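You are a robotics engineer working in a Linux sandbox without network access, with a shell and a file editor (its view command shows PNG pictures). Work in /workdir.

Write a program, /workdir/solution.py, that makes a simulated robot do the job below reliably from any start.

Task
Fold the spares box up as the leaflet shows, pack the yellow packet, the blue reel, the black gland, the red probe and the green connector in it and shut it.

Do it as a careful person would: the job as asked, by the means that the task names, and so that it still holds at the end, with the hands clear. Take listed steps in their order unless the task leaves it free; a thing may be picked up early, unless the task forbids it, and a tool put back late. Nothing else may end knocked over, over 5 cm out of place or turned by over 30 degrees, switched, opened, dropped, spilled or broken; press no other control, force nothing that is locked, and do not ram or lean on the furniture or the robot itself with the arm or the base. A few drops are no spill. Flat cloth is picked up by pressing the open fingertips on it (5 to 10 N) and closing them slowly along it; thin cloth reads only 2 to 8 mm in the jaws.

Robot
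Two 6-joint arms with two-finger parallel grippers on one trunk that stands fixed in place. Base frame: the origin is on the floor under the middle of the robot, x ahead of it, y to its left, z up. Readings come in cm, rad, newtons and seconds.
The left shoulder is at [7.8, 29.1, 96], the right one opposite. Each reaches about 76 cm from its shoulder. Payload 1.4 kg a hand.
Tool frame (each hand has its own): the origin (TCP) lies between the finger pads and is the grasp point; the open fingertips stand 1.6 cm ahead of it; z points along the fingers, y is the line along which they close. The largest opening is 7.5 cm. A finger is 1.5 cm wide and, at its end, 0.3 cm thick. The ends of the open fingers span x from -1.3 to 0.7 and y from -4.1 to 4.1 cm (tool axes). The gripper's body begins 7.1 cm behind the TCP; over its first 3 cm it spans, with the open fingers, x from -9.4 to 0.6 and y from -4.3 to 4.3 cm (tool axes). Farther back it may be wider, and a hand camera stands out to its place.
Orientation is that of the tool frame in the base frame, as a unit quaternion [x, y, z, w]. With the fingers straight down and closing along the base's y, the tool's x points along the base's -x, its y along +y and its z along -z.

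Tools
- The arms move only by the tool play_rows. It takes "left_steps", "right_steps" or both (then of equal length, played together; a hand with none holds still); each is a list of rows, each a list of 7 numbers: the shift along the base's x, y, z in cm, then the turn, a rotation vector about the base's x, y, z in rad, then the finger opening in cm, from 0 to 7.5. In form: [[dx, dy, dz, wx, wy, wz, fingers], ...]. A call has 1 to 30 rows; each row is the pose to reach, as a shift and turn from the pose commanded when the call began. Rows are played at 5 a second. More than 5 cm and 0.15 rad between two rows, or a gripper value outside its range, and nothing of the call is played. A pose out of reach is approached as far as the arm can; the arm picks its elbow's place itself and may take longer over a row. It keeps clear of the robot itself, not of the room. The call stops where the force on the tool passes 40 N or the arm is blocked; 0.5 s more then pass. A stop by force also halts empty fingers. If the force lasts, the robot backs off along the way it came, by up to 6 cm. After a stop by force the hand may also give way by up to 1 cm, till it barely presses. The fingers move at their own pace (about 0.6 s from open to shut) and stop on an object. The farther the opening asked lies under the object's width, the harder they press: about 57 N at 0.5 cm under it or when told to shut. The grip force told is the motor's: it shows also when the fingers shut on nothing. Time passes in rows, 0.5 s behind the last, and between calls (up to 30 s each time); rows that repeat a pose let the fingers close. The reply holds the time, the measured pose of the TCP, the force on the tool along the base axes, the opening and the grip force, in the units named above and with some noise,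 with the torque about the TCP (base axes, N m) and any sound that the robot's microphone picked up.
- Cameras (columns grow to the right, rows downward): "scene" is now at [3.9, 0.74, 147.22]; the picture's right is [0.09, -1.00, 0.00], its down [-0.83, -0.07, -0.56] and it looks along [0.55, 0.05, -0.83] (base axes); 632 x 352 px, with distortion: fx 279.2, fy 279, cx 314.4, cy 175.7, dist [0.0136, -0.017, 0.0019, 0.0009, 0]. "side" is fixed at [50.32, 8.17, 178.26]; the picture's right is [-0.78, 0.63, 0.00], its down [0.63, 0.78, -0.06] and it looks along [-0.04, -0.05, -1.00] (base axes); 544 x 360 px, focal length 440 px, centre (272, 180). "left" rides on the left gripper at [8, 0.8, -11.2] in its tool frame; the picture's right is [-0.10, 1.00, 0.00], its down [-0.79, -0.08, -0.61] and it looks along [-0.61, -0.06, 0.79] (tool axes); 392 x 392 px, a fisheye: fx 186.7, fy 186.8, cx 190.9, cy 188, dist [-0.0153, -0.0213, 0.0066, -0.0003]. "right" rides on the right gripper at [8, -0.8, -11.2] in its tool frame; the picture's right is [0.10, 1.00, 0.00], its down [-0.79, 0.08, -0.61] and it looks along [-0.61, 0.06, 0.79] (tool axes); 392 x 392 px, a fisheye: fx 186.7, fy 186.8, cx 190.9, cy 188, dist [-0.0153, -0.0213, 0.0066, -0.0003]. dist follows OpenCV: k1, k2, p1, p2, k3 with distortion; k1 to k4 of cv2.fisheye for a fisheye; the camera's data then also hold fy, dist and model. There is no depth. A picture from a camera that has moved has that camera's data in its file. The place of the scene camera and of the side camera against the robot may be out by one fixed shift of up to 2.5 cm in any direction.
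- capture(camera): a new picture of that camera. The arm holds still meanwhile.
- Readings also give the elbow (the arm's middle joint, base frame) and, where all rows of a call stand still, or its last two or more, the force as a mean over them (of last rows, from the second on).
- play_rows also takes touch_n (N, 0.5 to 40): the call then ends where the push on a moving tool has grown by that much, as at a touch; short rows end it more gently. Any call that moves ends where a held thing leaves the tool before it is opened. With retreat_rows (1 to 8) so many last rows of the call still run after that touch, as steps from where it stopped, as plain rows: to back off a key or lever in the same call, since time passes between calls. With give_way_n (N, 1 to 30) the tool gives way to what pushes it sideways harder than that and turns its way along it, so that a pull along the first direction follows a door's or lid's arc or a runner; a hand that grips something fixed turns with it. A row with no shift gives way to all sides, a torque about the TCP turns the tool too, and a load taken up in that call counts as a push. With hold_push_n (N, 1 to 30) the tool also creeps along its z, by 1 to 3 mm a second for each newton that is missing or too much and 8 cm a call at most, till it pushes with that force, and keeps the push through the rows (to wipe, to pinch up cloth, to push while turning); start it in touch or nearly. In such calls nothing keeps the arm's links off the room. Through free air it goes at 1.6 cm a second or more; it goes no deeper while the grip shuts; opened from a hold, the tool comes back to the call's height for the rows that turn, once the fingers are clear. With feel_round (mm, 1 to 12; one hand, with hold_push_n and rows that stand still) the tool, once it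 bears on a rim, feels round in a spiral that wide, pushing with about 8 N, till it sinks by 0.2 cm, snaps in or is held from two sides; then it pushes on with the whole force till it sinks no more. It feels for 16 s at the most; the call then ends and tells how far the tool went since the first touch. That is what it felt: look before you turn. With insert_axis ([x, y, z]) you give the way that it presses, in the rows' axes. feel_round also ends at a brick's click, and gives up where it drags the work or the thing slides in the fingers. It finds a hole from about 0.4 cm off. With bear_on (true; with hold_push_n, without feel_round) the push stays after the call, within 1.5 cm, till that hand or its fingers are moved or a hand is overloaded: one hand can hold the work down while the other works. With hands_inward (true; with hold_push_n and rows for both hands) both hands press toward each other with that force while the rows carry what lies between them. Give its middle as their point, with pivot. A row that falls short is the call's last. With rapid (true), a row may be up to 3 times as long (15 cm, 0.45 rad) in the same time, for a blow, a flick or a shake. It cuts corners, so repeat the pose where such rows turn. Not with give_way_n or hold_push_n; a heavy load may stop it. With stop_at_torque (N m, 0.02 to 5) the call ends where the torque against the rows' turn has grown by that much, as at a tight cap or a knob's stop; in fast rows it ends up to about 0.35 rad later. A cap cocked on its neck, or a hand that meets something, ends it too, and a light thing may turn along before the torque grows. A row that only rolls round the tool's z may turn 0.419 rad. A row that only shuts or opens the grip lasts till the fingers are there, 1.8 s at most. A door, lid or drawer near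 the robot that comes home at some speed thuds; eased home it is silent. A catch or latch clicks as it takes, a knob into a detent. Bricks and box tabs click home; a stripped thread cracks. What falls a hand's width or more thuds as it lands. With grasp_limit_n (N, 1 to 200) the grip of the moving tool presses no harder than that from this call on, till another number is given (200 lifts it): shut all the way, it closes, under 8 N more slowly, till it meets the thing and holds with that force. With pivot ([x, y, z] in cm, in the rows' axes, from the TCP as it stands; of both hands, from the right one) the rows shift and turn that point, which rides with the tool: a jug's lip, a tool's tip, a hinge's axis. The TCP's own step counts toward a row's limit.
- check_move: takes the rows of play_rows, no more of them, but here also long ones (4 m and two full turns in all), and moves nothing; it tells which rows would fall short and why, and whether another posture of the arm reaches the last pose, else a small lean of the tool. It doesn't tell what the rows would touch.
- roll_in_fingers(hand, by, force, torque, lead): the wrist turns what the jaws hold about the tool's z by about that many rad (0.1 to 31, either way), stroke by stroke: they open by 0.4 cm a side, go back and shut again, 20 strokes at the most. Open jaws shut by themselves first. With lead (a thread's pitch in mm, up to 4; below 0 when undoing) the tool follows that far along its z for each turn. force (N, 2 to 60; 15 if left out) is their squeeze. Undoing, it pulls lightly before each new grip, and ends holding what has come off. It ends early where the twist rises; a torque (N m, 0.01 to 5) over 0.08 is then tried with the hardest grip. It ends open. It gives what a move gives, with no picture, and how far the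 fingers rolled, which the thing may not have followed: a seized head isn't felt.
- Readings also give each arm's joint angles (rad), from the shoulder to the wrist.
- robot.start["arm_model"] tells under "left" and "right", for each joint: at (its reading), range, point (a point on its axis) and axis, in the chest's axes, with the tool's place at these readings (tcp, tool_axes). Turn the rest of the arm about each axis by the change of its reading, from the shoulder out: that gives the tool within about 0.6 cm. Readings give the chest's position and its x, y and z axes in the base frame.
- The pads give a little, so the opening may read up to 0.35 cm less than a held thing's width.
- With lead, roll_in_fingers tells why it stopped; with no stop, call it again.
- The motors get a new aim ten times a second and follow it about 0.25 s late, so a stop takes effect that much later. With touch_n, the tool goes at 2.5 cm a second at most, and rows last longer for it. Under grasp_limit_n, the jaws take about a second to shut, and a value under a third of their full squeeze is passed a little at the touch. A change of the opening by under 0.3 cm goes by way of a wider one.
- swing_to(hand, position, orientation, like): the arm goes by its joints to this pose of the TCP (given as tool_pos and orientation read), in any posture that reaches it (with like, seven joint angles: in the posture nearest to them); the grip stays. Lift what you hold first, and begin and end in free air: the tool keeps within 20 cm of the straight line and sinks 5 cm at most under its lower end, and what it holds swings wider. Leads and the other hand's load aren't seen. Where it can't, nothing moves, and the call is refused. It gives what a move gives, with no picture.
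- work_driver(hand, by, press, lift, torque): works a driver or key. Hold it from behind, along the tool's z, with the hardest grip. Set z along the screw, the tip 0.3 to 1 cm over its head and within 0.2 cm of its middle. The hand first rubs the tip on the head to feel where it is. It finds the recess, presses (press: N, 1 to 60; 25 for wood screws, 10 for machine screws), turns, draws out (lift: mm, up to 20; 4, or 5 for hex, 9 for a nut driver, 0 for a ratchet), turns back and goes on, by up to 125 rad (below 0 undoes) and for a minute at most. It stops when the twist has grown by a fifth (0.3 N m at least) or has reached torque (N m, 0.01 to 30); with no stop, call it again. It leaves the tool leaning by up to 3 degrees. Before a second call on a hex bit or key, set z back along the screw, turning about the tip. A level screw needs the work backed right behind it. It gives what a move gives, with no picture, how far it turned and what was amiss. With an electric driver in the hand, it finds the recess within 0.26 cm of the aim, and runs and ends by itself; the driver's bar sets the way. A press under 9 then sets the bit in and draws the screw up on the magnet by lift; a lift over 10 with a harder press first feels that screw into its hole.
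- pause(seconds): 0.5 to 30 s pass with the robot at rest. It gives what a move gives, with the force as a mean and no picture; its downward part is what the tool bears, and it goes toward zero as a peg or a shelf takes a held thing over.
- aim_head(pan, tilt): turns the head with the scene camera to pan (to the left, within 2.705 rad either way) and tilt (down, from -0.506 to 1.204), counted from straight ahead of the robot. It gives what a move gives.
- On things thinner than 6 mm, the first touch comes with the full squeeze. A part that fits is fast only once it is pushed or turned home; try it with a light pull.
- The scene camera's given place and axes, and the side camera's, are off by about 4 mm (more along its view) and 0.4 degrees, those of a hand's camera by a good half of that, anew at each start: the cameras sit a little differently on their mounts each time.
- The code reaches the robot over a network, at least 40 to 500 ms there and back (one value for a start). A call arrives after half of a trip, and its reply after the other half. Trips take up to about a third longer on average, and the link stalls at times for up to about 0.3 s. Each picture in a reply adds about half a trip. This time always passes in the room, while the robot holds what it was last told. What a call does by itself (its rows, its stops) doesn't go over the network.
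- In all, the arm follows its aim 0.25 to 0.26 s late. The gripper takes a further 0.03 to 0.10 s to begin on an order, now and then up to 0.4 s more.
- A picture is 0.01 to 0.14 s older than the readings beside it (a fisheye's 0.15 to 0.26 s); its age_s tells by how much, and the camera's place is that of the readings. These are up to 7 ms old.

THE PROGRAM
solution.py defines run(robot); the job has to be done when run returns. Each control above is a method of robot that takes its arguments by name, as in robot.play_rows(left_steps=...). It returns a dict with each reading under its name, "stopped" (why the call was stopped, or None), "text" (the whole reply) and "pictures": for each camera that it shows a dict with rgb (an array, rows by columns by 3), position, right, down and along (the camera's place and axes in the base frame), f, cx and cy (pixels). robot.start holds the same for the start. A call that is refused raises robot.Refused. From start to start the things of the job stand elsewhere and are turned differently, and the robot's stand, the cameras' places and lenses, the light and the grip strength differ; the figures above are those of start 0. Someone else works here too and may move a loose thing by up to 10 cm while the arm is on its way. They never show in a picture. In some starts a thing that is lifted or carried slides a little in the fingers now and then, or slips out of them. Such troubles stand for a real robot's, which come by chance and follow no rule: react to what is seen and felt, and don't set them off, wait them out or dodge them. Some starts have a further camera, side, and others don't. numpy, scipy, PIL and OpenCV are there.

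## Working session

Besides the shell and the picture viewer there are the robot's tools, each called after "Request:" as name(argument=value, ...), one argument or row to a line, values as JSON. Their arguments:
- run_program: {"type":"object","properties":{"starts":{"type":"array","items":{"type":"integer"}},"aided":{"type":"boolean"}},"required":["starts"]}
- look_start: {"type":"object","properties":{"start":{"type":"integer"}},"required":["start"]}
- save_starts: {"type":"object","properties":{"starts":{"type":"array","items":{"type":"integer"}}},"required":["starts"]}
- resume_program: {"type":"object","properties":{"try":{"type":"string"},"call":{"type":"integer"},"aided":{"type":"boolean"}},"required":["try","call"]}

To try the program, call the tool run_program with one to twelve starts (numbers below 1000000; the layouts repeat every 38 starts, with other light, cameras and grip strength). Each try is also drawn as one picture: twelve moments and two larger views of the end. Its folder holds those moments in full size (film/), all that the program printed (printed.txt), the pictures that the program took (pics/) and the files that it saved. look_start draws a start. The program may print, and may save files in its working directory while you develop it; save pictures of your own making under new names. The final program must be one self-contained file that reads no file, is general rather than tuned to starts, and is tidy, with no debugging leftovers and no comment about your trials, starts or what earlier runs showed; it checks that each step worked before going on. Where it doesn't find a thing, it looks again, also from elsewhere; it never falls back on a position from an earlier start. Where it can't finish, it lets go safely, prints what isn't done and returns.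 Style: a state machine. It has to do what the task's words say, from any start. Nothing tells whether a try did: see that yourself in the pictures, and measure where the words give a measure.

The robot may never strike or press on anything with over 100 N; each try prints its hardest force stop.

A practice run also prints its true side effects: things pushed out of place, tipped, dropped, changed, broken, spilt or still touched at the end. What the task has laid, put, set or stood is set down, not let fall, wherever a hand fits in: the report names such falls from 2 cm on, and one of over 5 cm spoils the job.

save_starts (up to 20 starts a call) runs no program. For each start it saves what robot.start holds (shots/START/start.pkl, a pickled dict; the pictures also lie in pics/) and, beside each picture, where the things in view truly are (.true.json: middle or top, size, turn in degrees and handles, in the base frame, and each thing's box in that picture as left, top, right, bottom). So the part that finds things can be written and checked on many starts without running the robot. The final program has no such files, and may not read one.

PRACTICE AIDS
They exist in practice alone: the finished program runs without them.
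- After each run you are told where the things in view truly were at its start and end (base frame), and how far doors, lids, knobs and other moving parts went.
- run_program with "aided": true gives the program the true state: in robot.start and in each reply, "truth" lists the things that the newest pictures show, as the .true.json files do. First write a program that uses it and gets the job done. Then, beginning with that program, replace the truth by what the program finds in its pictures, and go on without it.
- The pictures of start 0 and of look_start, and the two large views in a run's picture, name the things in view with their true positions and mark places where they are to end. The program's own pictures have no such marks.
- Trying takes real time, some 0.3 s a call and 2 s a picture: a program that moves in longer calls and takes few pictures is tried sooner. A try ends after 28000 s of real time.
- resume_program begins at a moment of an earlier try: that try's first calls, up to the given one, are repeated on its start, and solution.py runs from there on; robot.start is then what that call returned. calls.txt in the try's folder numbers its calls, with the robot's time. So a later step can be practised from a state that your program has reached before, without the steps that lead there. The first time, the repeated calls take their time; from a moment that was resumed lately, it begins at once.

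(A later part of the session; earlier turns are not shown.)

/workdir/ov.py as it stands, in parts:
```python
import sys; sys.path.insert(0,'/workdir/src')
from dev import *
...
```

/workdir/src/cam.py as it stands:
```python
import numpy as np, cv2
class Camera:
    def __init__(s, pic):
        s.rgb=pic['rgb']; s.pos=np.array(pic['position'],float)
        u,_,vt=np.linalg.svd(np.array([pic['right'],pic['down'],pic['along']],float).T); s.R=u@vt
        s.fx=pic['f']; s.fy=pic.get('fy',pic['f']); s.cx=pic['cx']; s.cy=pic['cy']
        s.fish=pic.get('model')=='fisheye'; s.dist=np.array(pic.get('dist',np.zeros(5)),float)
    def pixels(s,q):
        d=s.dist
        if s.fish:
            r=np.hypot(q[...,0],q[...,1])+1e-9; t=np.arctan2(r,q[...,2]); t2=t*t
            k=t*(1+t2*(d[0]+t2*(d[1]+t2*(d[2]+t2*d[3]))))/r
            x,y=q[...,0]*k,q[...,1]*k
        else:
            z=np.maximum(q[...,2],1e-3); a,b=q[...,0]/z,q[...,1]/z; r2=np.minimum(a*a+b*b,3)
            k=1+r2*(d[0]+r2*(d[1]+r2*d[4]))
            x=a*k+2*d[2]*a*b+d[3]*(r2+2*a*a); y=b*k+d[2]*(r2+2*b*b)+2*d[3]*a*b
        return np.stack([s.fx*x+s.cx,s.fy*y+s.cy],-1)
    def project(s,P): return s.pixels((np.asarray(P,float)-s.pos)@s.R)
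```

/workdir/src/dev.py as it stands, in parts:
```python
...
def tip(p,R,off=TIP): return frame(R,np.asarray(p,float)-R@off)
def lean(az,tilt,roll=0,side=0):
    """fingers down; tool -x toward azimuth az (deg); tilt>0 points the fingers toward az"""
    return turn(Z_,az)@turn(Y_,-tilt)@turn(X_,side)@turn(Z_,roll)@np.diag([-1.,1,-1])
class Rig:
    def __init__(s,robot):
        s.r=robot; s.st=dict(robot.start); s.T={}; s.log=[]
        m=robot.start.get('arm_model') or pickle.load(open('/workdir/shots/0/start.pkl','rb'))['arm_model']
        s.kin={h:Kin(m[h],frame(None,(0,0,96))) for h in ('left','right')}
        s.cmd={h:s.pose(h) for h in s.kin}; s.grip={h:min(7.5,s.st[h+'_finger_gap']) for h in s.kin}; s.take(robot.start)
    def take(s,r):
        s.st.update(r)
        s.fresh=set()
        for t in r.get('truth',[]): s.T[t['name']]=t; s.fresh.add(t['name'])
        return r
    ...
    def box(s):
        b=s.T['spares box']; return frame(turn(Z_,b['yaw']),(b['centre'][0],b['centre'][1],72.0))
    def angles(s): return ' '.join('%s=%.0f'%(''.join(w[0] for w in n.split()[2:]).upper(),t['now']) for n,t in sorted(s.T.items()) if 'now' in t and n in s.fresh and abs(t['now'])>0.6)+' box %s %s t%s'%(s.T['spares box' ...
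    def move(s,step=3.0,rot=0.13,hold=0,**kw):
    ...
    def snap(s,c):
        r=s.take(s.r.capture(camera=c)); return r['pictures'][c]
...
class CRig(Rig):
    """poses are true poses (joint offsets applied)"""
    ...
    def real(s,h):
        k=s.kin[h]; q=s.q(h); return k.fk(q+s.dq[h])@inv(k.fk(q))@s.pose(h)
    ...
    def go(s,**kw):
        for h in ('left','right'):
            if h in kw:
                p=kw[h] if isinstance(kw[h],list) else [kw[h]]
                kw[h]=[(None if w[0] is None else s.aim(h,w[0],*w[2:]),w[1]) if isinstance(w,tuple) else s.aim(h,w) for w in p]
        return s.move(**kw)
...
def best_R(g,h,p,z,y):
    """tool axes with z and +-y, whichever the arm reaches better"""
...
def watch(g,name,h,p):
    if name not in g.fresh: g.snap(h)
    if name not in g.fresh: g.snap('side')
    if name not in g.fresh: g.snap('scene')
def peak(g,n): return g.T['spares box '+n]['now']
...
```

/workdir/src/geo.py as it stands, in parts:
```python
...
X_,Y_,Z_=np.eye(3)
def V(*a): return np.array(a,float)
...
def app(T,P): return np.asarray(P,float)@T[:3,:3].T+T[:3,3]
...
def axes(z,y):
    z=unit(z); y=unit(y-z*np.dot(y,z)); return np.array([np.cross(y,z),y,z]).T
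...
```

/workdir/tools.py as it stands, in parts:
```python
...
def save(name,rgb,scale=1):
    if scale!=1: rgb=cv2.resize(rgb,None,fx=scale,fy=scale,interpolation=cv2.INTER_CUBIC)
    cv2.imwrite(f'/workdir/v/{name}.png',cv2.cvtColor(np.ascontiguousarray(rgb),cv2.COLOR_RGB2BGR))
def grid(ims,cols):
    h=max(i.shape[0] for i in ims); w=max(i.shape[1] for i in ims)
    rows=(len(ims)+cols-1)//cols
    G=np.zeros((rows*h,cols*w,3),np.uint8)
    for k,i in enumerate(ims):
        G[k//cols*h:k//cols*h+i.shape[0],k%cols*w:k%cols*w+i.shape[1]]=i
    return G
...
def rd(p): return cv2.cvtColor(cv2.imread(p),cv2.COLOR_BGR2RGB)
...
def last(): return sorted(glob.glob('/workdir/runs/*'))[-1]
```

Request:
run_program(
  starts=[2],
  aided=true,
)

```text
start 2: the program ran to its end; ended at 129 s after 48 calls; force stops 0; side effects: none; picture: runs/020_start2/film.png
truly, at the start (base frame, cm): spares box middle [32.4, -1.7, 72.1], turned 174.0 degrees; yellow packet middle [46.2, 28.9, 73.0], turned -27.0 degrees; spares box inside top [32.4, -1.9, 72.3], turned 174.0 degrees; blue reel middle [53.8, 11.5, 72.9], turned -170.0 degrees; black gland middle [29.8, 33.9, 73.1], turned 108.0 degrees; red probe middle [55.3, -26.8, 73.0], turned -86.0 degrees; green connector middle [48.9, -15.2, 73.0], turned 36.0 degrees; spares box inner wall middle [33.9, 13.7, 72.1], turned to -0.0 degrees (shut 90.0, open 0.0); spares box wall top middle [33.6, 10.8, 72.1], turned to -0.0 degrees (shut 90.0, open 0.0); spares box front wall middle [33.4, 8.0, 72.1], turned to -0.0 degrees (shut 90.0, open 0.0); spares box left front ear middle [45.0, 6.8, 72.1], turned to -0.0 degrees (shut 90.0, open 0.0); surge arrester socket middle [32.0, -58.5, 74.3], turned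 -83.0 degrees; spares box right front ear middle [21.7, 9.1, 72.1], turned to -0.0 degrees (shut 90.0, open 0.0); spares box lid flap middle [29.7, -29.3, 72.1], turned to 0.0 degrees (shut 90.0, open 0.0); spares box left side middle [44.1, -2.9, 72.1], turned to -0.0 degrees (shut 90.0, open 0.0); black plug-in fuse middle [30.0, -66.0, 73.1], turned -86.0 degrees
truly, at the end (base frame, cm): spares box middle [28.1, -1.3, 72.2], turned 171.0 degrees; yellow packet middle [46.2, 28.9, 73.0], turned -27.0 degrees; spares box inside top [28.1, -1.5, 72.3], turned 171.0 degrees; blue reel middle [53.8, 11.5, 72.9], turned -170.0 degrees; black gland middle [29.8, 33.9, 73.1], turned 108.0 degrees; red probe middle [55.3, -26.8, 73.0], turned -86.0 degrees; green connector middle [48.9, -15.2, 73.0], turned 36.0 degrees; spares box lid flap middle [23.6, -28.6, 72.2], turned to 0.2 degrees (shut 90.0, open 0.0); spares box lid middle [25.0, -20.0, 72.2], turned to -0.0 degrees (shut 90.0, open 0.0); spares box left lid wing middle [35.1, -22.0, 73.2], turned to 32.8 degrees (shut 90.0, open 0.0); spares box right lid wing middle [14.5, -18.6, 72.2], turned to -0.0 degrees (shut 90.0, open 0.0); spares box back wall middle [26.5, -10.9, 72.2], turned to -0.0 degrees (shut 90.0, open 0.0); spares box left back ear middle [37.6, -12.7, 73.6], turned to 0.3 degrees (shut 90.0, open 0.0); spares box right back ear middle [15.0, -9.0, 72.2], turned to 0.1 degrees (shut 90.0, open 0.0); spares box left side middle [39.2, -3.2, 73.5], turned to 33.0 degrees (shut 90.0, open 0.0); spares box right side middle [16.5, 0.6, 72.2], turned to 0.0 degrees (shut 90.0, open 0.0)
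truly, parts that move: spares box inner wall turns from 90 (shut) to 0 (open) degrees: -0 at the start, -0 to -0 on the way, -0 at the end; spares box wall top turns from 90 (shut) to 0 (open) degrees: -0 at the start, -0 to -0 on the way, -0 at the end; spares box front wall turns from 90 (shut) to 0 (open) degrees: -0 at the start, -0 to 0.3 on the way, 0.1 at the end; spares box left front ear turns from 90 (shut) to 0 (open) degrees: -0 at the start, -0 to -0 on the way, 0 at the end; spares box right front ear turns from 90 (shut) to 0 (open) degrees: -0 at the start, -0 to -0 on the way, -0 at the end; spares box lid flap turns from 90 (shut) to 0 (open) degrees: 0 at the start, 0 to 0.2 on the way, 0.2 at the end; spares box left side turns from 90 (shut) to 0 (open) degrees: -0 at the start, -0 to 71.8 on the way, 33 at the end; spares box lid turns from 90 (shut) to 0 (open) degrees: -0 at the start, -0.1 to 0.1 on the way, -0 at the end
W=33 LS=33 box [28.1, -1.3, 72.2] 171.0 t0
  ! ["right hand out of reach, approached as far as the arm can: row 1 (row 1: the arm would meet the robot's body; short by 0.7 cm and 0.087 rad)"]
lid fl back [1.39 1.75] [3.63 1.62] a-3 2.24 0.1 [-0. -0.] LLW=33 LS=33 box [28.1, -1.3, 72.2] 171.0 t0
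  ! ["right hand out of reach, approached as far as the arm can: row 1 (row 1: the arm would meet the robot's body; short by 2.8 cm and 0.087 rad)"]
lid fl grip [2.52 1.7 ] [2.52 1.7 ] a-3 0.0 0.1 [-1. -1.] LLW=33 LS=33 box [28.1, -1.3, 72.2] 171.0 t0
  ! ["right hand out of reach, approached as far as the arm can: row 1 (row 1: the arm would meet the robot's body; short by 1.7 cm and 0.035 rad)"]
lid fl more [2.51 1.69] [2.51 1.69] a-3 0.0 0.0 [0. 0.] LLW=33 LS=33 box [28.1, -1.3, 72.2] 171.0 t0
  ! ["right hand out of reach, approached as far as the arm can: row 1 (row 1: the arm would meet the robot's body; short by 1.7 cm and 0.087 rad)"]
lid fl up [2.51 1.69] [2.51 1.69] a-3 0.0 0.1 [-0. -0.] LLW=33 LS=33 box [28.1, -1.3, 72.2] 171.0 t0
  ! ["right hand out of reach, approached as far as the arm can: row 1 (row 1: the arm would meet the robot's body; short by 1.0 cm and 0.105 rad)"]
lid fl back [2.21 1.7 ] [2.82 1.67] a-3 0.61 0.1 [-1. -0.] LLW=33 LS=33 box [28.1, -1.3, 72.2] 171.0 t0
  ! ["right hand out of reach, approached as far as the arm can: row 1 (row 1: the arm would meet the robot's body; short by 2.8 cm and 0.07 rad)"]
lid fl squeeze [2.21 1.7 ] [2.82 1.67] a-3 0.61 0.1 [0. 0.] LLW=33 LS=33 box [28.1, -1.3, 72.2] 171.0 t0
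  ! ["right hand out of reach, approached as far as the arm can: row 1 (row 1: the arm would meet the robot's body; short by 3.0 cm and 0.07 rad)"]
lid fl shut [2.52 1.69] [2.52 1.69] a-3 0.0 10.1 [1. 0.] LLW=33 LS=33 box [28.1, -1.3, 72.2] 171.0 t0
  ! ["right hand out of reach, approached as far as the arm can: row 1 (row 1: the arm would meet the robot's body; short by 0.6 cm and 0.087 rad)"]
lid fl over [2.51 1.69] [2.51 1.69] a-3 0.0 9.6 [1. 0.] LLW=33 LS=33 box [28.1, -1.3, 72.2] 171.0 t0
  ! ["right hand out of reach, approached as far as the arm can: row 1 (row 1: the arm would meet the robot's body; short by 2.9 cm and 0.052 rad)"]
  ! ["right hand out of reach, approached as far as the arm can: row 1 (row 1: the arm would meet the robot's body; short by 2.8 cm and 0.052 rad)"]
lid fl off [1.24 1.75] [3.74 1.62] a-3 2.51 0.0 [-1.  1.] LLW=33 LS=33 box [28.1, -1.3, 72.2] 171.0 t0
LLW=33 LS=33 box [28.1, -1.3, 72.2] 171.0 t0
```

```bash
cd /workdir && cut -c1-150 $(ls -d runs/* | tail -1)/printed.txt | head -14
```

```text
left s grip [ 0.5  -0.06] [ 5.21 -0.29] a-3 4.71 6.3 [-1. 12.]  box [32.5, -1.7, 72.1] 174.0 t0
left s more [ 0.49 -0.06] [ 5.03 -0.25] a-2 4.55 9.3 [ 3. 14.]  box [32.5, -1.7, 72.1] 174.0 t0
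left s up [-0.17  0.27] [3.27 3.24] a41 4.54 7.9 [ 1. 15.] LS=44 box [32.5, -1.7, 72.1] 174.0 t0
left s back [0.26 0.09] [5.4  0.22] a1 5.14 0.1 [-2.  7.] LS=16 box [32.5, -1.7, 72.1] 174.0 t0
left s grip [ 0.24 -0.  ] [4.93 0.09] a1 4.7 7.5 [ 0. 14.] LS=15 box [32.6, -1.7, 72.1] 174.0 t0
left s more [ 0.31 -0.02] [5.01 0.06] a1 4.7 8.1 [-0. 13.] LS=14 box [32.6, -1.7, 72.1] 174.0 t0
left s up [-0.26  0.21] [3.17 3.21] a41 4.56 10.4 [-1. 14.] LS=55 box [32.6, -1.7, 72.1] 174.0 t0
left s back [0.35 0.08] [5.61 0.24] a2 5.27 0.1 [-2.  8.] LS=22 box [32.6, -1.7, 72.1] 174.0 t0
left s squeeze [0.87 1.65] [2.98 1.76] a3 2.11 23.9 [ 2. 12.] LS=42 box [31.7, -1.7, 72.1] 175.0 t0
left s shut [0.86 2.32] [2.38 2.4 ] a3 1.52 25.8 [ 3. 10.] LS=52 box [31.7, -1.7, 72.1] 175.0 t0
left s over [-0.02  2.86] [1.22 3.27] a18 1.31 26.3 [-3. 17.] LS=72 box [31.7, -1.7, 72.1] 175.0 t0
left s off [-0.95  8.69] [1.57 8.71] a1 2.52 0.1 [-0. -1.] LS=33 box [29.2, -1.7, 72.2] 175.0 t0
left l grip [ 0.56 -0.08] [ 4.52 -0.25] a-2 3.97 8.2 [ 1. 10.] LLW=1 LS=33 box [29.3, -1.7, 72.2] 176.0 t0
left l more [ 0.55 -0.08] [ 4.51 -0.24] a-2 3.97 7.6 [ 1. 13.] LLW=1 LS=33 box [29.3, -1.7, 72.2] 176.0 t0
```

```bash
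cd /workdir
cat > solution.py <<'E'
import sys; sys.path.insert(0,'/workdir/src')
from dev import *
def run(robot):
    g=CRig(robot,2)
    def fold(h,name,hinge,out,L,plan,F=15):
        B=g.box(); H=app(B,V(*hinge,0)); o=B[:3,:3]@V(*out,0); sg=best_R(g,h,H+o*2,-Z_,o)
        def T(a,gap,F,z=.28,d=.5,cmd=None):
            t=np.radians(a); R=axes(o*np.sin(t)-Z_*np.cos(t),sg*o); off=V(-.2,-sg*(gap/2+.15),1.38)
            return (tip(H-o*d+Z_*z,R,off),gap if cmd is None else cmd,-Z_*F,off)
        gap=lambda:g.st[h+'_finger_gap']
        def rep(t):
            Q=g.real(h); p=app(Q,V(-.2,-sg*gap()/2,1.38))-H; p2=app(Q,V(-.2,sg*gap()/2,1.38))-H
            print(t,V(p@o,p[2]),'a%.0f'%np.degrees(np.arcsin(Q[:3,2]@o)),gap(),g.st[h+'_finger_force'],peak(g,name))
        def shut(w,lim,hold=3):
            g.grip[h]=0; w=list(w); w[1]=0; g.go(**{h:tuple(w)},hold=hold,grasp_limit_n=lim)
        w=L+1.0
        g.go(**{h:[T(-3.5,w,0,10),T(-3.5,w,0,3),T(-3.5,w,0,.9)]},hold=1); watch(g,'spares box '+name,h,H)
        g.go(**{h:[T(-3.5,w,2),T(-3.5,w,F)]},hold=1,step=.4)
        for k,(tilt,wait) in enumerate(plan):
            shut(T(-3.5 if k==0 else 0,w-.9,F),7.5); rep('grip'); w=gap()
            g.go(**{h:[T(a,w,F,cmd=0) for a in np.linspace(0,tilt,4)[1:]]},rot=.1); rep('up')
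            if wait: g.take(robot.pause(seconds=wait)); rep('held')
            g.grip[h]=w+.6; w+=.6
            g.go(**{h:[T(tilt,w,F*.6),T(tilt-17,w,F*.6),T(0,w,F*.6)]},rot=.1); rep('back')
            if wait: g.take(robot.pause(seconds=wait)); rep('waited')
        g.go(**{h:[T(0,w,0,.6),T(0,w,0,9)]}); rep('off')
    g.move(left=tip((28,32,95),lean(0,0)))
    fold('right','left side',(-9.15,2),(-1,0),5.1,[(42,0),(36,30),(55,0),(55,0),(55,30)])
    print(g.angles())
E
```

```text
(no output)
```

Request:
run_program(
  starts=[2],
  aided=true,
)

```text
start 2: the program ran to its end; ended at 176 s after 23 calls; force stops 0; side effects: none; picture: runs/021_start2/film.png
truly, at the start (base frame, cm): spares box middle [32.4, -1.7, 72.1], turned 174.0 degrees; yellow packet middle [46.2, 28.9, 73.0], turned -27.0 degrees; spares box inside top [32.4, -1.9, 72.3], turned 174.0 degrees; blue reel middle [53.8, 11.5, 72.9], turned -170.0 degrees; black gland middle [29.8, 33.9, 73.1], turned 108.0 degrees; red probe middle [55.3, -26.8, 73.0], turned -86.0 degrees; green connector middle [48.9, -15.2, 73.0], turned 36.0 degrees; spares box inner wall middle [33.9, 13.7, 72.1], turned to -0.0 degrees (shut 90.0, open 0.0); spares box wall top middle [33.6, 10.8, 72.1], turned to -0.0 degrees (shut 90.0, open 0.0); spares box front wall middle [33.4, 8.0, 72.1], turned to -0.0 degrees (shut 90.0, open 0.0); spares box left front ear middle [45.0, 6.8, 72.1], turned to -0.0 degrees (shut 90.0, open 0.0); surge arrester socket middle [32.0, -58.5, 74.3], turned -83.0 degrees; spares box right front ear middle [21.7, 9.1, 72.1], turned to -0.0 degrees (shut 90.0, open 0.0); spares box lid flap middle [29.7, -29.3, 72.1], turned to 0.0 degrees (shut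 90.0, open 0.0); spares box left side middle [44.1, -2.9, 72.1], turned to -0.0 degrees (shut 90.0, open 0.0); black plug-in fuse middle [30.0, -66.0, 73.1], turned -86.0 degrees
truly, at the end (base frame, cm): spares box middle [32.8, -1.7, 72.1], turned 174.0 degrees; yellow packet middle [46.2, 28.9, 73.0], turned -27.0 degrees; spares box inside top [32.7, -1.8, 72.3], turned 174.0 degrees; blue reel middle [53.8, 11.5, 72.9], turned -170.0 degrees; black gland middle [29.8, 33.9, 73.1], turned 108.0 degrees; red probe middle [55.3, -26.8, 73.0], turned -86.0 degrees; green connector middle [48.9, -15.2, 73.0], turned 36.0 degrees; spares box left side middle [44.3, -2.9, 72.7], turned to 13.4 degrees (shut 90.0, open 0.0); spares box left back ear middle [43.3, -12.5, 72.8], turned to 0.2 degrees (shut 90.0, open 0.0); spares box left front ear middle [45.4, 6.8, 72.8], turned to 0.4 degrees (shut 90.0, open 0.0); spares box back wall middle [31.7, -11.3, 72.2], turned to 0.0 degrees (shut 90.0, open 0.0); spares box front wall middle [33.8, 8.0, 72.2], turned to 0.5 degrees (shut 90.0, open 0.0); spares box left lid wing middle [41.3, -21.9, 72.2], turned to 0.9 degrees (shut 90.0, open 0.0); spares box wall top middle [34.1, 10.9, 72.2], turned to 0.0 degrees (shut 90.0, open 0.0); spares box lid middle [30.7, -20.5, 72.2], turned to -0.1 degrees (shut 90.0, open 0.0); spares box inner wall middle [34.4, 13.7, 72.2], turned to 0.0 degrees (shut 90.0, open 0.0)
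truly, parts that move: spares box inner wall turns from 90 (shut) to 0 (open) degrees: -0 at the start, -0 to -0 on the way, 0 at the end; spares box wall top turns from 90 (shut) to 0 (open) degrees: -0 at the start, -0 to -0 on the way, 0 at the end; spares box front wall turns from 90 (shut) to 0 (open) degrees: -0 at the start, -0 to 0.6 on the way, 0.5 at the end; spares box left front ear turns from 90 (shut) to 0 (open) degrees: -0 at the start, -0 to 0.5 on the way, 0.4 at the end; spares box right front ear turns from 90 (shut) to 0 (open) degrees: -0 at the start, -0 to -0 on the way, -0 at the end; spares box lid flap turns from 90 (shut) to 0 (open) degrees: 0 at the start, 0 to 0 on the way, 0 at the end; spares box left side turns from 90 (shut) to 0 (open) degrees: -0 at the start, -0 to 73.5 on the way, 13.4 at the end; spares box lid turns from 90 (shut) to 0 (open) degrees: -0 at the start, -0.2 to -0 on the way, -0.1 at the end
grip [ 0.02 -0.07] a-3 5.17 9.0 0.0
up [-0.31  0.17] a40 3.53 0.1 10.6
back [0.27 0.05] a2 5.79 0.1 10.2
grip [ 0.35 -0.03] a1 4.75 10.3 8.8
up [-0.17  0.15] a36 4.73 8.7 43.5
held [-0.2   0.16] a36 4.72 8.1 43.6
back [0.29 0.08] a2 5.31 0.2 20.8
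waited [0.26 0.09] a2 5.32 0.0 20.8
grip [0.64 0.17] a2 4.23 15.6 20.3
up [-0.35  0.68] a54 4.02 4.4 73.5
back [0.11 0.09] a2 4.83 0.0 5.4
grip [ 0.46 -0.03] a0 2.57 1.6 2.2
up [-0.22  0.09] a52 0.0 39.7 14.8
back [0.43 0.04] a2 3.18 0.0 2.9
grip [ 0.59 -0.01] a1 1.32 3.5 1.1
up [-0.17  0.1 ] a53 0.0 0.0 12.8
held [-0.22  0.09] a53 0.0 0.0 13.0
back [0.37 0.06] a2 1.9 0.1 3.3
waited [0.45 0.07] a2 1.9 0.0 3.1
off [-0.16  8.67] a0 1.9 0.2 13.4
LLW=1 LS=13 box [32.8, -1.7, 72.1] 174.0 t0
```

```bash
cd /workdir && cat >> src/dev.py <<'E'
class Crease:
    def __init__(s,g,h,name,hinge,out,L):
        s.g,s.h,s.name,s.hinge,s.out,s.L=g,h,name,hinge,out,L; s.sg=None; s.locate()
    def locate(s):
        B=s.g.box(); s.H=app(B,V(*s.hinge,0)); s.o=B[:3,:3]@V(*s.out,0)
        if s.sg is None: s.sg=best_R(s.g,s.h,s.H+s.o*2,-Z_,s.o)
    def R(s,a):
        t=np.radians(a); return axes(s.o*np.sin(t)-Z_*np.cos(t),s.sg*s.o)
    def T(s,a,gap,F,z=.28,x=.25,cmd=None):
        "middle of the inner fingertip at (x,z)"
        off=V(-.2,-s.sg*(gap/2+.15),1.38)
        return (tip(s.H+s.o*x+Z_*z,s.R(a),off),gap if cmd is None else cmd,-Z_*F,off)
    def G(s,th,r,gap,F=0):
        "tips astride the panel standing at th, r from the hinge"
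        t=np.radians(th); off=V(-.2,0,1.38)
        return (tip(s.H+s.o*r*np.cos(t)+Z_*(.14+r*np.sin(t)),s.R(th-90),off),gap,-Z_*F,off)
    def gap(s): return s.g.st[s.h+'_finger_gap']
    def now(s): return peak(s.g,s.name)
    def go(s,w,**k): return s.g.go(**{s.h:w},**k)
    def rep(s,t):
        g=s.g; Q=g.real(s.h); p=app(Q,V(-.2,-s.sg*s.gap()/2,1.38))-s.H
        print(s.name[:9],t,V(p@s.o,p[2]),'a%.0f'%np.degrees(np.arcsin(Q[:3,2]@s.o)),s.gap(),g.st[s.h+'_finger_force'],'->',s.now())
    def shut(s,w,lim,hold=3):
        s.g.grip[s.h]=0; w=list(w); w[1]=0; s.go(tuple(w),hold=hold,grasp_limit_n=lim)
    def stroke(s,tilt,th=0,F=14,wait=0):
        T=s.T; s.locate(); w=min(7.5,s.L*np.cos(np.radians(th))+.7); a0=-3.5 if th<5 else 0; x=.25-.5*np.sin(np.radians(th))
        s.go([T(a0,w,0,7,x-.2*(th>5)),T(a0,w,0,3,x-.2*(th>5)),T(a0,w,0,.9,x)],hold=1); watch(s.g,'spares box '+s.name,s.h,0)
        s.go([T(a0,w,2,x=x),T(a0,w,F,x=x)],hold=1,step=.4)
        s.shut(T(a0,w-1.1,F,x=x),7.5); s.rep('grip'); w=s.gap()
        s.go([T(a,w,F,x=x,cmd=0) for a in np.linspace(0,tilt,4)[1:]],rot=.1); s.rep('up')
        if wait: s.g.take(s.g.r.pause(seconds=wait))
        s.g.grip[s.h]=w+.4
        s.go([T(tilt,w+.4,3,x=x),T(tilt,w+2,0,.9,-.3),T(tilt,w+2,0,3,-2),T(tilt*.5,w+2,0,8,-2)]); s.rep('free')
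    def bend(s,top,th,wait=0):
        s.locate(); T=s.T; G=s.G; w=s.L*np.cos(np.radians(th))+2
        if th<80:
            s.go([T(0,w,0,7,-.8),T(0,w,0,1.,-.8),T(0,w,3,x=-.5)],hold=1,step=1.5)
            s.go([T(0,x,3,x=-.4) for x in np.linspace(w,.7,5)],hold=1,grasp_limit_n=30)
        else: s.go([G(90,7,4),G(90,.6,4),G(90,.6,.7)],hold=1,grasp_limit_n=30)
        s.shut(G(90,.4,0,2),30); s.rep('shut')
        s.go([G(a,.4+(a-90)/100,0,3) for a in np.linspace(90,top,4)[1:]],hold=1,rot=.1); s.rep('over')
        if wait: s.g.take(s.g.r.pause(seconds=wait))
        b=top-17
        s.go(G(b,.7,0,1),rot=.1); s.g.grip[s.h]=5
        s.go([G(b,1.5,5)]*2+[G(b,3.5,5),G(min(b,100),8,5)]); s.rep('free')
E
cat > solution.py <<'E'
import sys; sys.path.insert(0,'/workdir/src')
from dev import *
def run(robot):
    g=CRig(robot,2)
    g.move(left=tip((28,32,95),lean(0,0)))
    c=Crease(g,'right','left side',(-9.15,2),(-1,0),5.1)
    c.stroke(50); c.stroke(50,c.now())
    if c.now()<45: c.stroke(50,c.now())
    for top,w in ((107,0),(107,20),(125,0),(145,0)): c.bend(top,c.now(),w)
    g.take(robot.pause(seconds=30)); print(g.angles()); g.snap('scene')
E
```

```text
(no output)
```

Request:
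run_program(
  starts=[2],
  aided=true,
)

```text
start 2: the program ran to its end; ended at 153 s after 43 calls; force stops 0; side effects: none; picture: runs/022_start2/film.png
truly, at the start (base frame, cm): spares box middle [32.4, -1.7, 72.1], turned 174.0 degrees; yellow packet middle [46.2, 28.9, 73.0], turned -27.0 degrees; spares box inside top [32.4, -1.9, 72.3], turned 174.0 degrees; blue reel middle [53.8, 11.5, 72.9], turned -170.0 degrees; black gland middle [29.8, 33.9, 73.1], turned 108.0 degrees; red probe middle [55.3, -26.8, 73.0], turned -86.0 degrees; green connector middle [48.9, -15.2, 73.0], turned 36.0 degrees; spares box inner wall middle [33.9, 13.7, 72.1], turned to -0.0 degrees (shut 90.0, open 0.0); spares box wall top middle [33.6, 10.8, 72.1], turned to -0.0 degrees (shut 90.0, open 0.0); spares box front wall middle [33.4, 8.0, 72.1], turned to -0.0 degrees (shut 90.0, open 0.0); spares box left front ear middle [45.0, 6.8, 72.1], turned to -0.0 degrees (shut 90.0, open 0.0); surge arrester socket middle [32.0, -58.5, 74.3], turned -83.0 degrees; spares box right front ear middle [21.7, 9.1, 72.1], turned to -0.0 degrees (shut 90.0, open 0.0); spares box lid flap middle [29.7, -29.3, 72.1], turned to 0.0 degrees (shut 90.0, open 0.0); spares box left side middle [44.1, -2.9, 72.1], turned to -0.0 degrees (shut 90.0, open 0.0); black plug-in fuse middle [30.0, -66.0, 73.1], turned -86.0 degrees
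truly, at the end (base frame, cm): spares box middle [29.1, -2.1, 72.2], turned 177.0 degrees; yellow packet middle [46.2, 28.9, 73.0], turned -27.0 degrees; spares box inside top [29.1, -2.3, 72.3], turned 177.0 degrees; blue reel middle [53.8, 11.5, 72.9], turned -170.0 degrees; black gland middle [29.8, 33.9, 73.1], turned 108.0 degrees; red probe middle [55.3, -26.8, 73.0], turned -86.0 degrees; green connector middle [48.9, -15.2, 73.0], turned 36.0 degrees; spares box left side middle [40.8, -2.8, 72.2], turned to 0.1 degrees (shut 90.0, open 0.0); spares box left back ear middle [40.2, -12.4, 72.2], turned to 0.2 degrees (shut 90.0, open 0.0); spares box left front ear middle [41.3, 7.0, 72.2], turned to 0.5 degrees (shut 90.0, open 0.0); spares box back wall middle [28.5, -11.8, 72.2], turned to -0.0 degrees (shut 90.0, open 0.0); spares box front wall middle [29.6, 7.6, 72.2], turned to 0.0 degrees (shut 90.0, open 0.0); spares box left lid wing middle [38.6, -21.9, 72.2], turned to 0.1 degrees (shut 90.0, open 0.0); spares box wall top middle [29.7, 10.5, 72.2], turned to 0.0 degrees (shut 90.0, open 0.0); spares box lid middle [28.1, -21.0, 72.2], turned to -0.0 degrees (shut 90.0, open 0.0); spares box inner wall middle [29.9, 13.3, 72.2], turned to 0.0 degrees (shut 90.0, open 0.0)
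truly, parts that move: spares box inner wall turns from 90 (shut) to 0 (open) degrees: -0 at the start, -0 to -0 on the way, 0 at the end; spares box wall top turns from 90 (shut) to 0 (open) degrees: -0 at the start, -0 to 0.1 on the way, 0 at the end; spares box front wall turns from 90 (shut) to 0 (open) degrees: -0 at the start, -0 to 0.3 on the way, 0 at the end; spares box left front ear turns from 90 (shut) to 0 (open) degrees: -0 at the start, -0 to 0.5 on the way, 0.5 at the end; spares box right front ear turns from 90 (shut) to 0 (open) degrees: -0 at the start, -0 to -0 on the way, -0 at the end; spares box lid flap turns from 90 (shut) to 0 (open) degrees: 0 at the start, 0 to 0 on the way, 0 at the end; spares box left side turns from 90 (shut) to 0 (open) degrees: -0 at the start, -0 to 0.1 on the way, 0.1 at the end; spares box lid turns from 90 (shut) to 0 (open) degrees: -0 at the start, -0.1 to -0 on the way, -0 at the end
left side grip [ 0.81 -0.05] a-3 4.41 5.6 -> 0.0
left side up [0.51 0.25] a47 1.38 0.0 -> 0.0
left side free [-1.95  7.88] a25 6.41 0.0 -> 0.0
left side grip [ 0.67 -0.03] a-3 4.49 5.9 -> 0.0
left side up [0.65 0.18] a46 0.0 26.8 -> 0.0
left side free [-1.8   8.12] a25 6.49 0.0 -> 0.0
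left side grip [ 0.7  -0.07] a-3 4.47 12.2 -> 0.1
left side up [0.69 0.23] a46 1.03 0.1 -> 0.0
left side free [-1.96  7.96] a25 6.49 0.1 -> 0.0
left side shut [0.27 0.21] a0 0.0 28.2 -> 0.1
left side over [0.08 0.32] a17 0.0 29.3 -> 0.1
left side free [-2.61  7.7 ] a-0 5.03 0.2 -> 0.1
left side shut [0.12 0.22] a-0 0.0 29.7 -> 0.0
left side over [0.05 0.3 ] a16 0.0 30.0 -> 0.0
left side free [-2.6   7.68] a-0 4.98 0.0 -> 0.0
left side shut [0.11 0.21] a0 0.0 25.6 -> -0.0
left side over [-0.5   0.42] a34 0.0 25.6 -> 0.0
left side free [-4.07  7.23] a10 5.01 0.1 -> 0.1
left side shut [0.38 0.23] a0 0.0 27.4 -> 0.0
left side over [-0.85  0.45] a54 0.0 26.7 -> 0.0
left side free [-3.93  7.71] a10 5.07 0.1 -> 0.1
 box [29.1, -2.1, 72.2] 177.0 t0
```

```bash
cd /workdir && python - <<'E'
s=open('src/dev.py').read()
s=s.replace("x=.25-.5*np.sin(np.radians(th))","x=-.4")
s=s.replace("w=min(7.5,s.L*np.cos(np.radians(th))+.7)","w=min(7.5,s.L*np.cos(np.radians(th))+1.1)")
s=s.replace("s.shut(T(a0,w-1.1,F,x=x),7.5); s.rep('grip'); w=s.gap()","s.shut(T(a0,w-.9,F,x=x),7); s.rep('grip'); w=s.gap(); F=24\n        s.go(T(a0*.7,w,F,x=x,cmd=0)); s.shut(T(a0*.7,w,F,x=x),12,1); s.rep('more'); w=s.gap()")
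open('src/dev.py','w').write(s)
E
```

```text
(no output)
```

Request:
run_program(
  starts=[2],
  aided=true,
)

```text
start 2: the program ran to its end; ended at 166 s after 49 calls; force stops 0; side effects: none; picture: runs/023_start2/film.png
truly, at the start (base frame, cm): spares box middle [32.4, -1.7, 72.1], turned 174.0 degrees; yellow packet middle [46.2, 28.9, 73.0], turned -27.0 degrees; spares box inside top [32.4, -1.9, 72.3], turned 174.0 degrees; blue reel middle [53.8, 11.5, 72.9], turned -170.0 degrees; black gland middle [29.8, 33.9, 73.1], turned 108.0 degrees; red probe middle [55.3, -26.8, 73.0], turned -86.0 degrees; green connector middle [48.9, -15.2, 73.0], turned 36.0 degrees; spares box inner wall middle [33.9, 13.7, 72.1], turned to -0.0 degrees (shut 90.0, open 0.0); spares box wall top middle [33.6, 10.8, 72.1], turned to -0.0 degrees (shut 90.0, open 0.0); spares box front wall middle [33.4, 8.0, 72.1], turned to -0.0 degrees (shut 90.0, open 0.0); spares box left front ear middle [45.0, 6.8, 72.1], turned to -0.0 degrees (shut 90.0, open 0.0); surge arrester socket middle [32.0, -58.5, 74.3], turned -83.0 degrees; spares box right front ear middle [21.7, 9.1, 72.1], turned to -0.0 degrees (shut 90.0, open 0.0); spares box lid flap middle [29.7, -29.3, 72.1], turned to 0.0 degrees (shut 90.0, open 0.0); spares box left side middle [44.1, -2.9, 72.1], turned to -0.0 degrees (shut 90.0, open 0.0); black plug-in fuse middle [30.0, -66.0, 73.1], turned -86.0 degrees
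truly, at the end (base frame, cm): spares box middle [28.1, -2.3, 72.1], turned -179.0 degrees; yellow packet middle [46.2, 28.9, 73.0], turned -27.0 degrees; spares box inside top [28.1, -2.4, 72.3], turned -179.0 degrees; blue reel middle [53.8, 11.5, 72.9], turned -170.0 degrees; black gland middle [29.8, 33.9, 73.1], turned 108.0 degrees; red probe middle [55.3, -26.8, 73.0], turned -86.0 degrees; green connector middle [48.9, -15.2, 73.0], turned 36.0 degrees; spares box left side middle [38.1, -2.2, 74.6], turned to 70.3 degrees (shut 90.0, open 0.0); spares box left back ear middle [38.2, -11.9, 74.6], turned to 0.1 degrees (shut 90.0, open 0.0); spares box left front ear middle [38.0, 7.6, 74.6], turned to -0.0 degrees (shut 90.0, open 0.0); spares box back wall middle [28.2, -12.0, 72.1], turned to -0.0 degrees (shut 90.0, open 0.0); spares box front wall middle [28.0, 7.5, 72.2], turned to 0.1 degrees (shut 90.0, open 0.0); spares box left lid wing middle [38.9, -21.4, 72.2], turned to 0.1 degrees (shut 90.0, open 0.0); spares box wall top middle [28.0, 10.3, 72.2], turned to -0.0 degrees (shut 90.0, open 0.0); spares box lid middle [28.3, -21.2, 72.1], turned to 0.0 degrees (shut 90.0, open 0.0); spares box inner wall middle [28.0, 13.2, 72.2], turned to 0.0 degrees (shut 90.0, open 0.0)
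truly, parts that move: spares box inner wall turns from 90 (shut) to 0 (open) degrees: -0 at the start, -0 to -0 on the way, 0 at the end; spares box wall top turns from 90 (shut) to 0 (open) degrees: -0 at the start, -0 to -0 on the way, -0 at the end; spares box front wall turns from 90 (shut) to 0 (open) degrees: -0 at the start, -0 to 0.3 on the way, 0.1 at the end; spares box left front ear turns from 90 (shut) to 0 (open) degrees: -0 at the start, -0 to -0 on the way, -0 at the end; spares box right front ear turns from 90 (shut) to 0 (open) degrees: -0 at the start, -0 to -0 on the way, -0 at the end; spares box lid flap turns from 90 (shut) to 0 (open) degrees: 0 at the start, 0 to 0 on the way, 0 at the end; spares box left side turns from 90 (shut) to 0 (open) degrees: -0 at the start, -0 to 126.8 on the way, 70.3 at the end; spares box lid turns from 90 (shut) to 0 (open) degrees: -0 at the start, -0.1 to 0.1 on the way, 0 at the end
left side grip [ 0.3  -0.04] a-3 4.92 5.3 -> 0.4
left side more [ 0.12 -0.21] a-2 4.9 13.8 -> 1.3
left side up [-0.65 -0.16] a47 4.7 12.6 -> 51.3
left side free [-1.85  7.98] a25 6.85 0.1 -> 22.4
left side grip [-0.51 -0.02] a-1 5.21 8.1 -> 22.5
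left side more [-0.48 -0.18] a-1 5.21 7.8 -> 22.3
left side up [-0.88 -0.16] a47 4.36 13.2 -> 71.9
left side free [-1.89  7.97] a25 7.26 0.1 -> 34.9
left side grip [-0.01  0.02] a-0 3.95 4.6 -> 38.5
left side more [-0.03 -0.19] a-1 2.8 3.3 -> 55.3
left side up [-0.99 -0.2 ] a44 1.56 16.1 -> 115.7
left side free [-2.04  7.86] a25 4.85 0.1 -> 59.4
left side shut [0.16 0.21] a0 0.22 31.7 -> 89.5
left side over [-0.53  0.29] a15 0.24 32.2 -> 103.2
left side free [-2.82  7.67] a-0 5.04 0.1 -> 59.4
left side shut [0.07 0.25] a0 0.23 31.5 -> 89.6
left side over [-0.54  0.28] a15 0.25 31.4 -> 103.0
left side free [-2.63  7.73] a-0 5.01 0.0 -> 59.4
left side shut [0.22 0.23] a0 0.19 30.6 -> 89.7
left side over [-0.88  0.8 ] a32 0.3 33.5 -> 116.1
left side free [-4.04  7.32] a10 5.06 0.2 -> 63.2
left side shut [0.17 0.27] a0 0.22 31.5 -> 89.8
left side over [-1.04  0.66] a52 1.12 31.6 -> 126.7
left side free [-3.9   7.75] a10 5.01 0.0 -> 70.3
LS=70 box [28.1, -2.3, 72.1] -179.0 t0
```

```bash
cd /workdir
cat > solution.py <<'E'
import sys; sys.path.insert(0,'/workdir/src')
from dev import *
def run(robot):
    g=CRig(robot,2)
    g.move(left=tip((32,25,92),lean(0,0)),right=tip((30,-32,95),lean(0,0)))
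    g.move(left=tip((48,12,84),lean(-10,40))); g.snap('left')
    g.move(left=tip((56,10,80),lean(-15,50))); g.snap('left')
    g.move(left=tip((32,28,92),lean(0,0)))
    g.move(right=tip((36,-20,80),lean(10,0))); g.snap('right')
    g.move(right=tip((36,-20,78),lean(90,0,0,0))); g.snap('right')
    g.move(right=tip((32,-10,76),lean(35,-25))); g.snap('right')
    g.move(right=tip((32,-30,95),lean(0,0)))
    r=robot.check_move(right_steps=[[-15,30,-20,0,0,0,7.5]]); print({k:v for k,v in r.items() if k not in('truth','pictures')})
    r=robot.play_rows(right_steps=[[-i*1.,i*2.,-i*1.5,0,0,0,7.5] for i in range(1,15)]); print(r['text'][:900])
    r=robot.play_rows(right_steps=[[0,0,0,0,0,0,7.5]]*3); print(r['right_tool_pos'])
E
```

```text
(no output)
```

Request:
run_program(
  starts=[2],
  aided=true,
)

```text
start 2: the program ran to its end; ended at 30 s after 16 calls; force stops 0; side effects: none; picture: runs/024_start2/film.png
truly, at the start (base frame, cm): spares box middle [32.4, -1.7, 72.1], turned 174.0 degrees; yellow packet middle [46.2, 28.9, 73.0], turned -27.0 degrees; spares box inside top [32.4, -1.9, 72.3], turned 174.0 degrees; blue reel middle [53.8, 11.5, 72.9], turned -170.0 degrees; black gland middle [29.8, 33.9, 73.1], turned 108.0 degrees; red probe middle [55.3, -26.8, 73.0], turned -86.0 degrees; green connector middle [48.9, -15.2, 73.0], turned 36.0 degrees; spares box inner wall middle [33.9, 13.7, 72.1], turned to -0.0 degrees (shut 90.0, open 0.0); spares box wall top middle [33.6, 10.8, 72.1], turned to -0.0 degrees (shut 90.0, open 0.0); spares box front wall middle [33.4, 8.0, 72.1], turned to -0.0 degrees (shut 90.0, open 0.0); spares box left front ear middle [45.0, 6.8, 72.1], turned to -0.0 degrees (shut 90.0,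 open 0.0); surge arrester socket middle [32.0, -58.5, 74.3], turned -83.0 degrees; spares box right front ear middle [21.7, 9.1, 72.1], turned to -0.0 degrees (shut 90.0, open 0.0); spares box lid flap middle [29.7, -29.3, 72.1], turned to 0.0 degrees (shut 90.0, open 0.0); spares box left side middle [44.1, -2.9, 72.1], turned to -0.0 degrees (shut 90.0, open 0.0); black plug-in fuse middle [30.0, -66.0, 73.1], turned -86.0 degrees
truly, at the end (base frame, cm): spares box middle [32.4, -1.7, 72.1], turned 174.0 degrees; yellow packet middle [46.2, 28.9, 73.0], turned -27.0 degrees; spares box inside top [32.4, -1.9, 72.3], turned 174.0 degrees; blue reel middle [53.8, 11.5, 72.9], turned -170.0 degrees; black gland middle [29.8, 33.9, 73.1], turned 108.0 degrees; red probe middle [55.3, -26.8, 73.0], turned -86.0 degrees; green connector middle [48.9, -15.2, 73.0], turned 36.0 degrees; spares box right side middle [20.7, -0.6, 72.1], turned to -0.0 degrees (shut 90.0, open 0.0); spares box right back ear middle [19.8, -10.2, 72.1], turned to 0.0 degrees (shut 90.0, open 0.0); spares box right front ear middle [21.7, 9.1, 72.1], turned to -0.0 degrees (shut 90.0, open 0.0); spares box back wall middle [31.5, -11.4, 72.1], turned to -0.0 degrees (shut 90.0, open 0.0); spares box right lid wing middle [20.0, -19.8, 72.1], turned to 0.0 degrees (shut 90.0, open 0.0); spares box front wall middle [33.4, 8.0, 72.1], turned to -0.0 degrees (shut 90.0, open 0.0); spares box wall top middle [33.6, 10.8, 72.1], turned to -0.0 degrees (shut 90.0, open 0.0); spares box lid middle [30.6, -20.6, 72.1], turned to -0.0 degrees (shut 90.0, open 0.0); spares box inner wall middle [33.9, 13.7, 72.1], turned to -0.0 degrees (shut 90.0, open 0.0)
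truly, parts that move: spares box inner wall turns from 90 (shut) to 0 (open) degrees: -0 at the start, -0 to -0 on the way, -0 at the end; spares box wall top turns from 90 (shut) to 0 (open) degrees: -0 at the start, -0 to -0 on the way, -0 at the end; spares box front wall turns from 90 (shut) to 0 (open) degrees: -0 at the start, -0 to -0 on the way, -0 at the end; spares box left front ear turns from 90 (shut) to 0 (open) degrees: -0 at the start, -0 to -0 on the way, -0 at the end; spares box right front ear turns from 90 (shut) to 0 (open) degrees: -0 at the start, -0 to -0 on the way, -0 at the end; spares box lid flap turns from 90 (shut) to 0 (open) degrees: 0 at the start, 0 to 0 on the way, 0 at the end; spares box left side turns from 90 (shut) to 0 (open) degrees: -0 at the start, -0 to -0 on the way, -0 at the end; spares box lid turns from 90 (shut) to 0 (open) degrees: -0 at the start, -0 to -0 on the way, -0 at the end
{'stopped': None, 'text': "right hand would fall short: row 1 (row 1: the arm would meet the robot's body; short by 1.1 cm and 0.0 rad; no clear posture reaches the last pose from here; it does with the tool turned by [-0.192, 0.192, 0.0] rad about the base axes)", 'right hand would fall short': "row 1 (row 1: the arm would meet the robot's body; short by 1.1 cm and 0.0 rad; no clear posture reaches the last pose from here; it does with the tool turned by [-0.192, 0.192, 0.0] rad about the base axes)"}
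clock: 28.6
left_tool_pos: [31.56, 27.98, 93.47]
left_orientation: [-0.001, 1.0, 0.001, -0.001]
left_force: [0.2, -0.5, -0.8]
left_ft_torque: [-0.01, -0.02, 0.0]
left_finger_gap: 7.52
left_finger_force: 0.1
left_joint angles: [0.068, 0.126, 0.0, 1.873, 1.147, 1.573, 0.07]
left_elbow: [11.27, 29.41, 122.22]
right_tool_pos: [17.53, -2.07, 75.78]
right_orientation: [-0.001, 1.0, 0.003, -0.005]
right_force: [-0.6, -0.3, 0.8]
right_ft_torque: [0.02, 0.05, 0.03]
right_finger_gap: 7.5
right_finger_force: 0.0
right_joint angles: [1.047, 0.536, 0.0, 2.126, 0.48, 1.559, 1.045]
right_elbow: [13.76, -16.56, 118.4]
right joints allow a turn about the tool's z of: [0.0, 0.0]
chest position: [-0.01, -0.01, 96.0]
chest axes: [[1.0, 0.0, 0.0], [0.0, 1.0, 0.0], [0.0, 0.0, 1.0]]
head pan, tilt: [-0.197, 0.951]
[17.52, -2.06, 75.73]
```

```bash
cd /workdir && python - <<'E'
from tools import *
fs=sorted(glob.glob(last()+'/pics/*.png'))[4:]
ims=[cv2.resize(np.clip((rd(f)/255.)**.7*255,0,255).astype(np.uint8),None,fx=1.35,fy=1.35,interpolation=cv2.INTER_CUBIC) for f in fs]
save('a',grid(ims,3))
E
```

```text
(no output)
```

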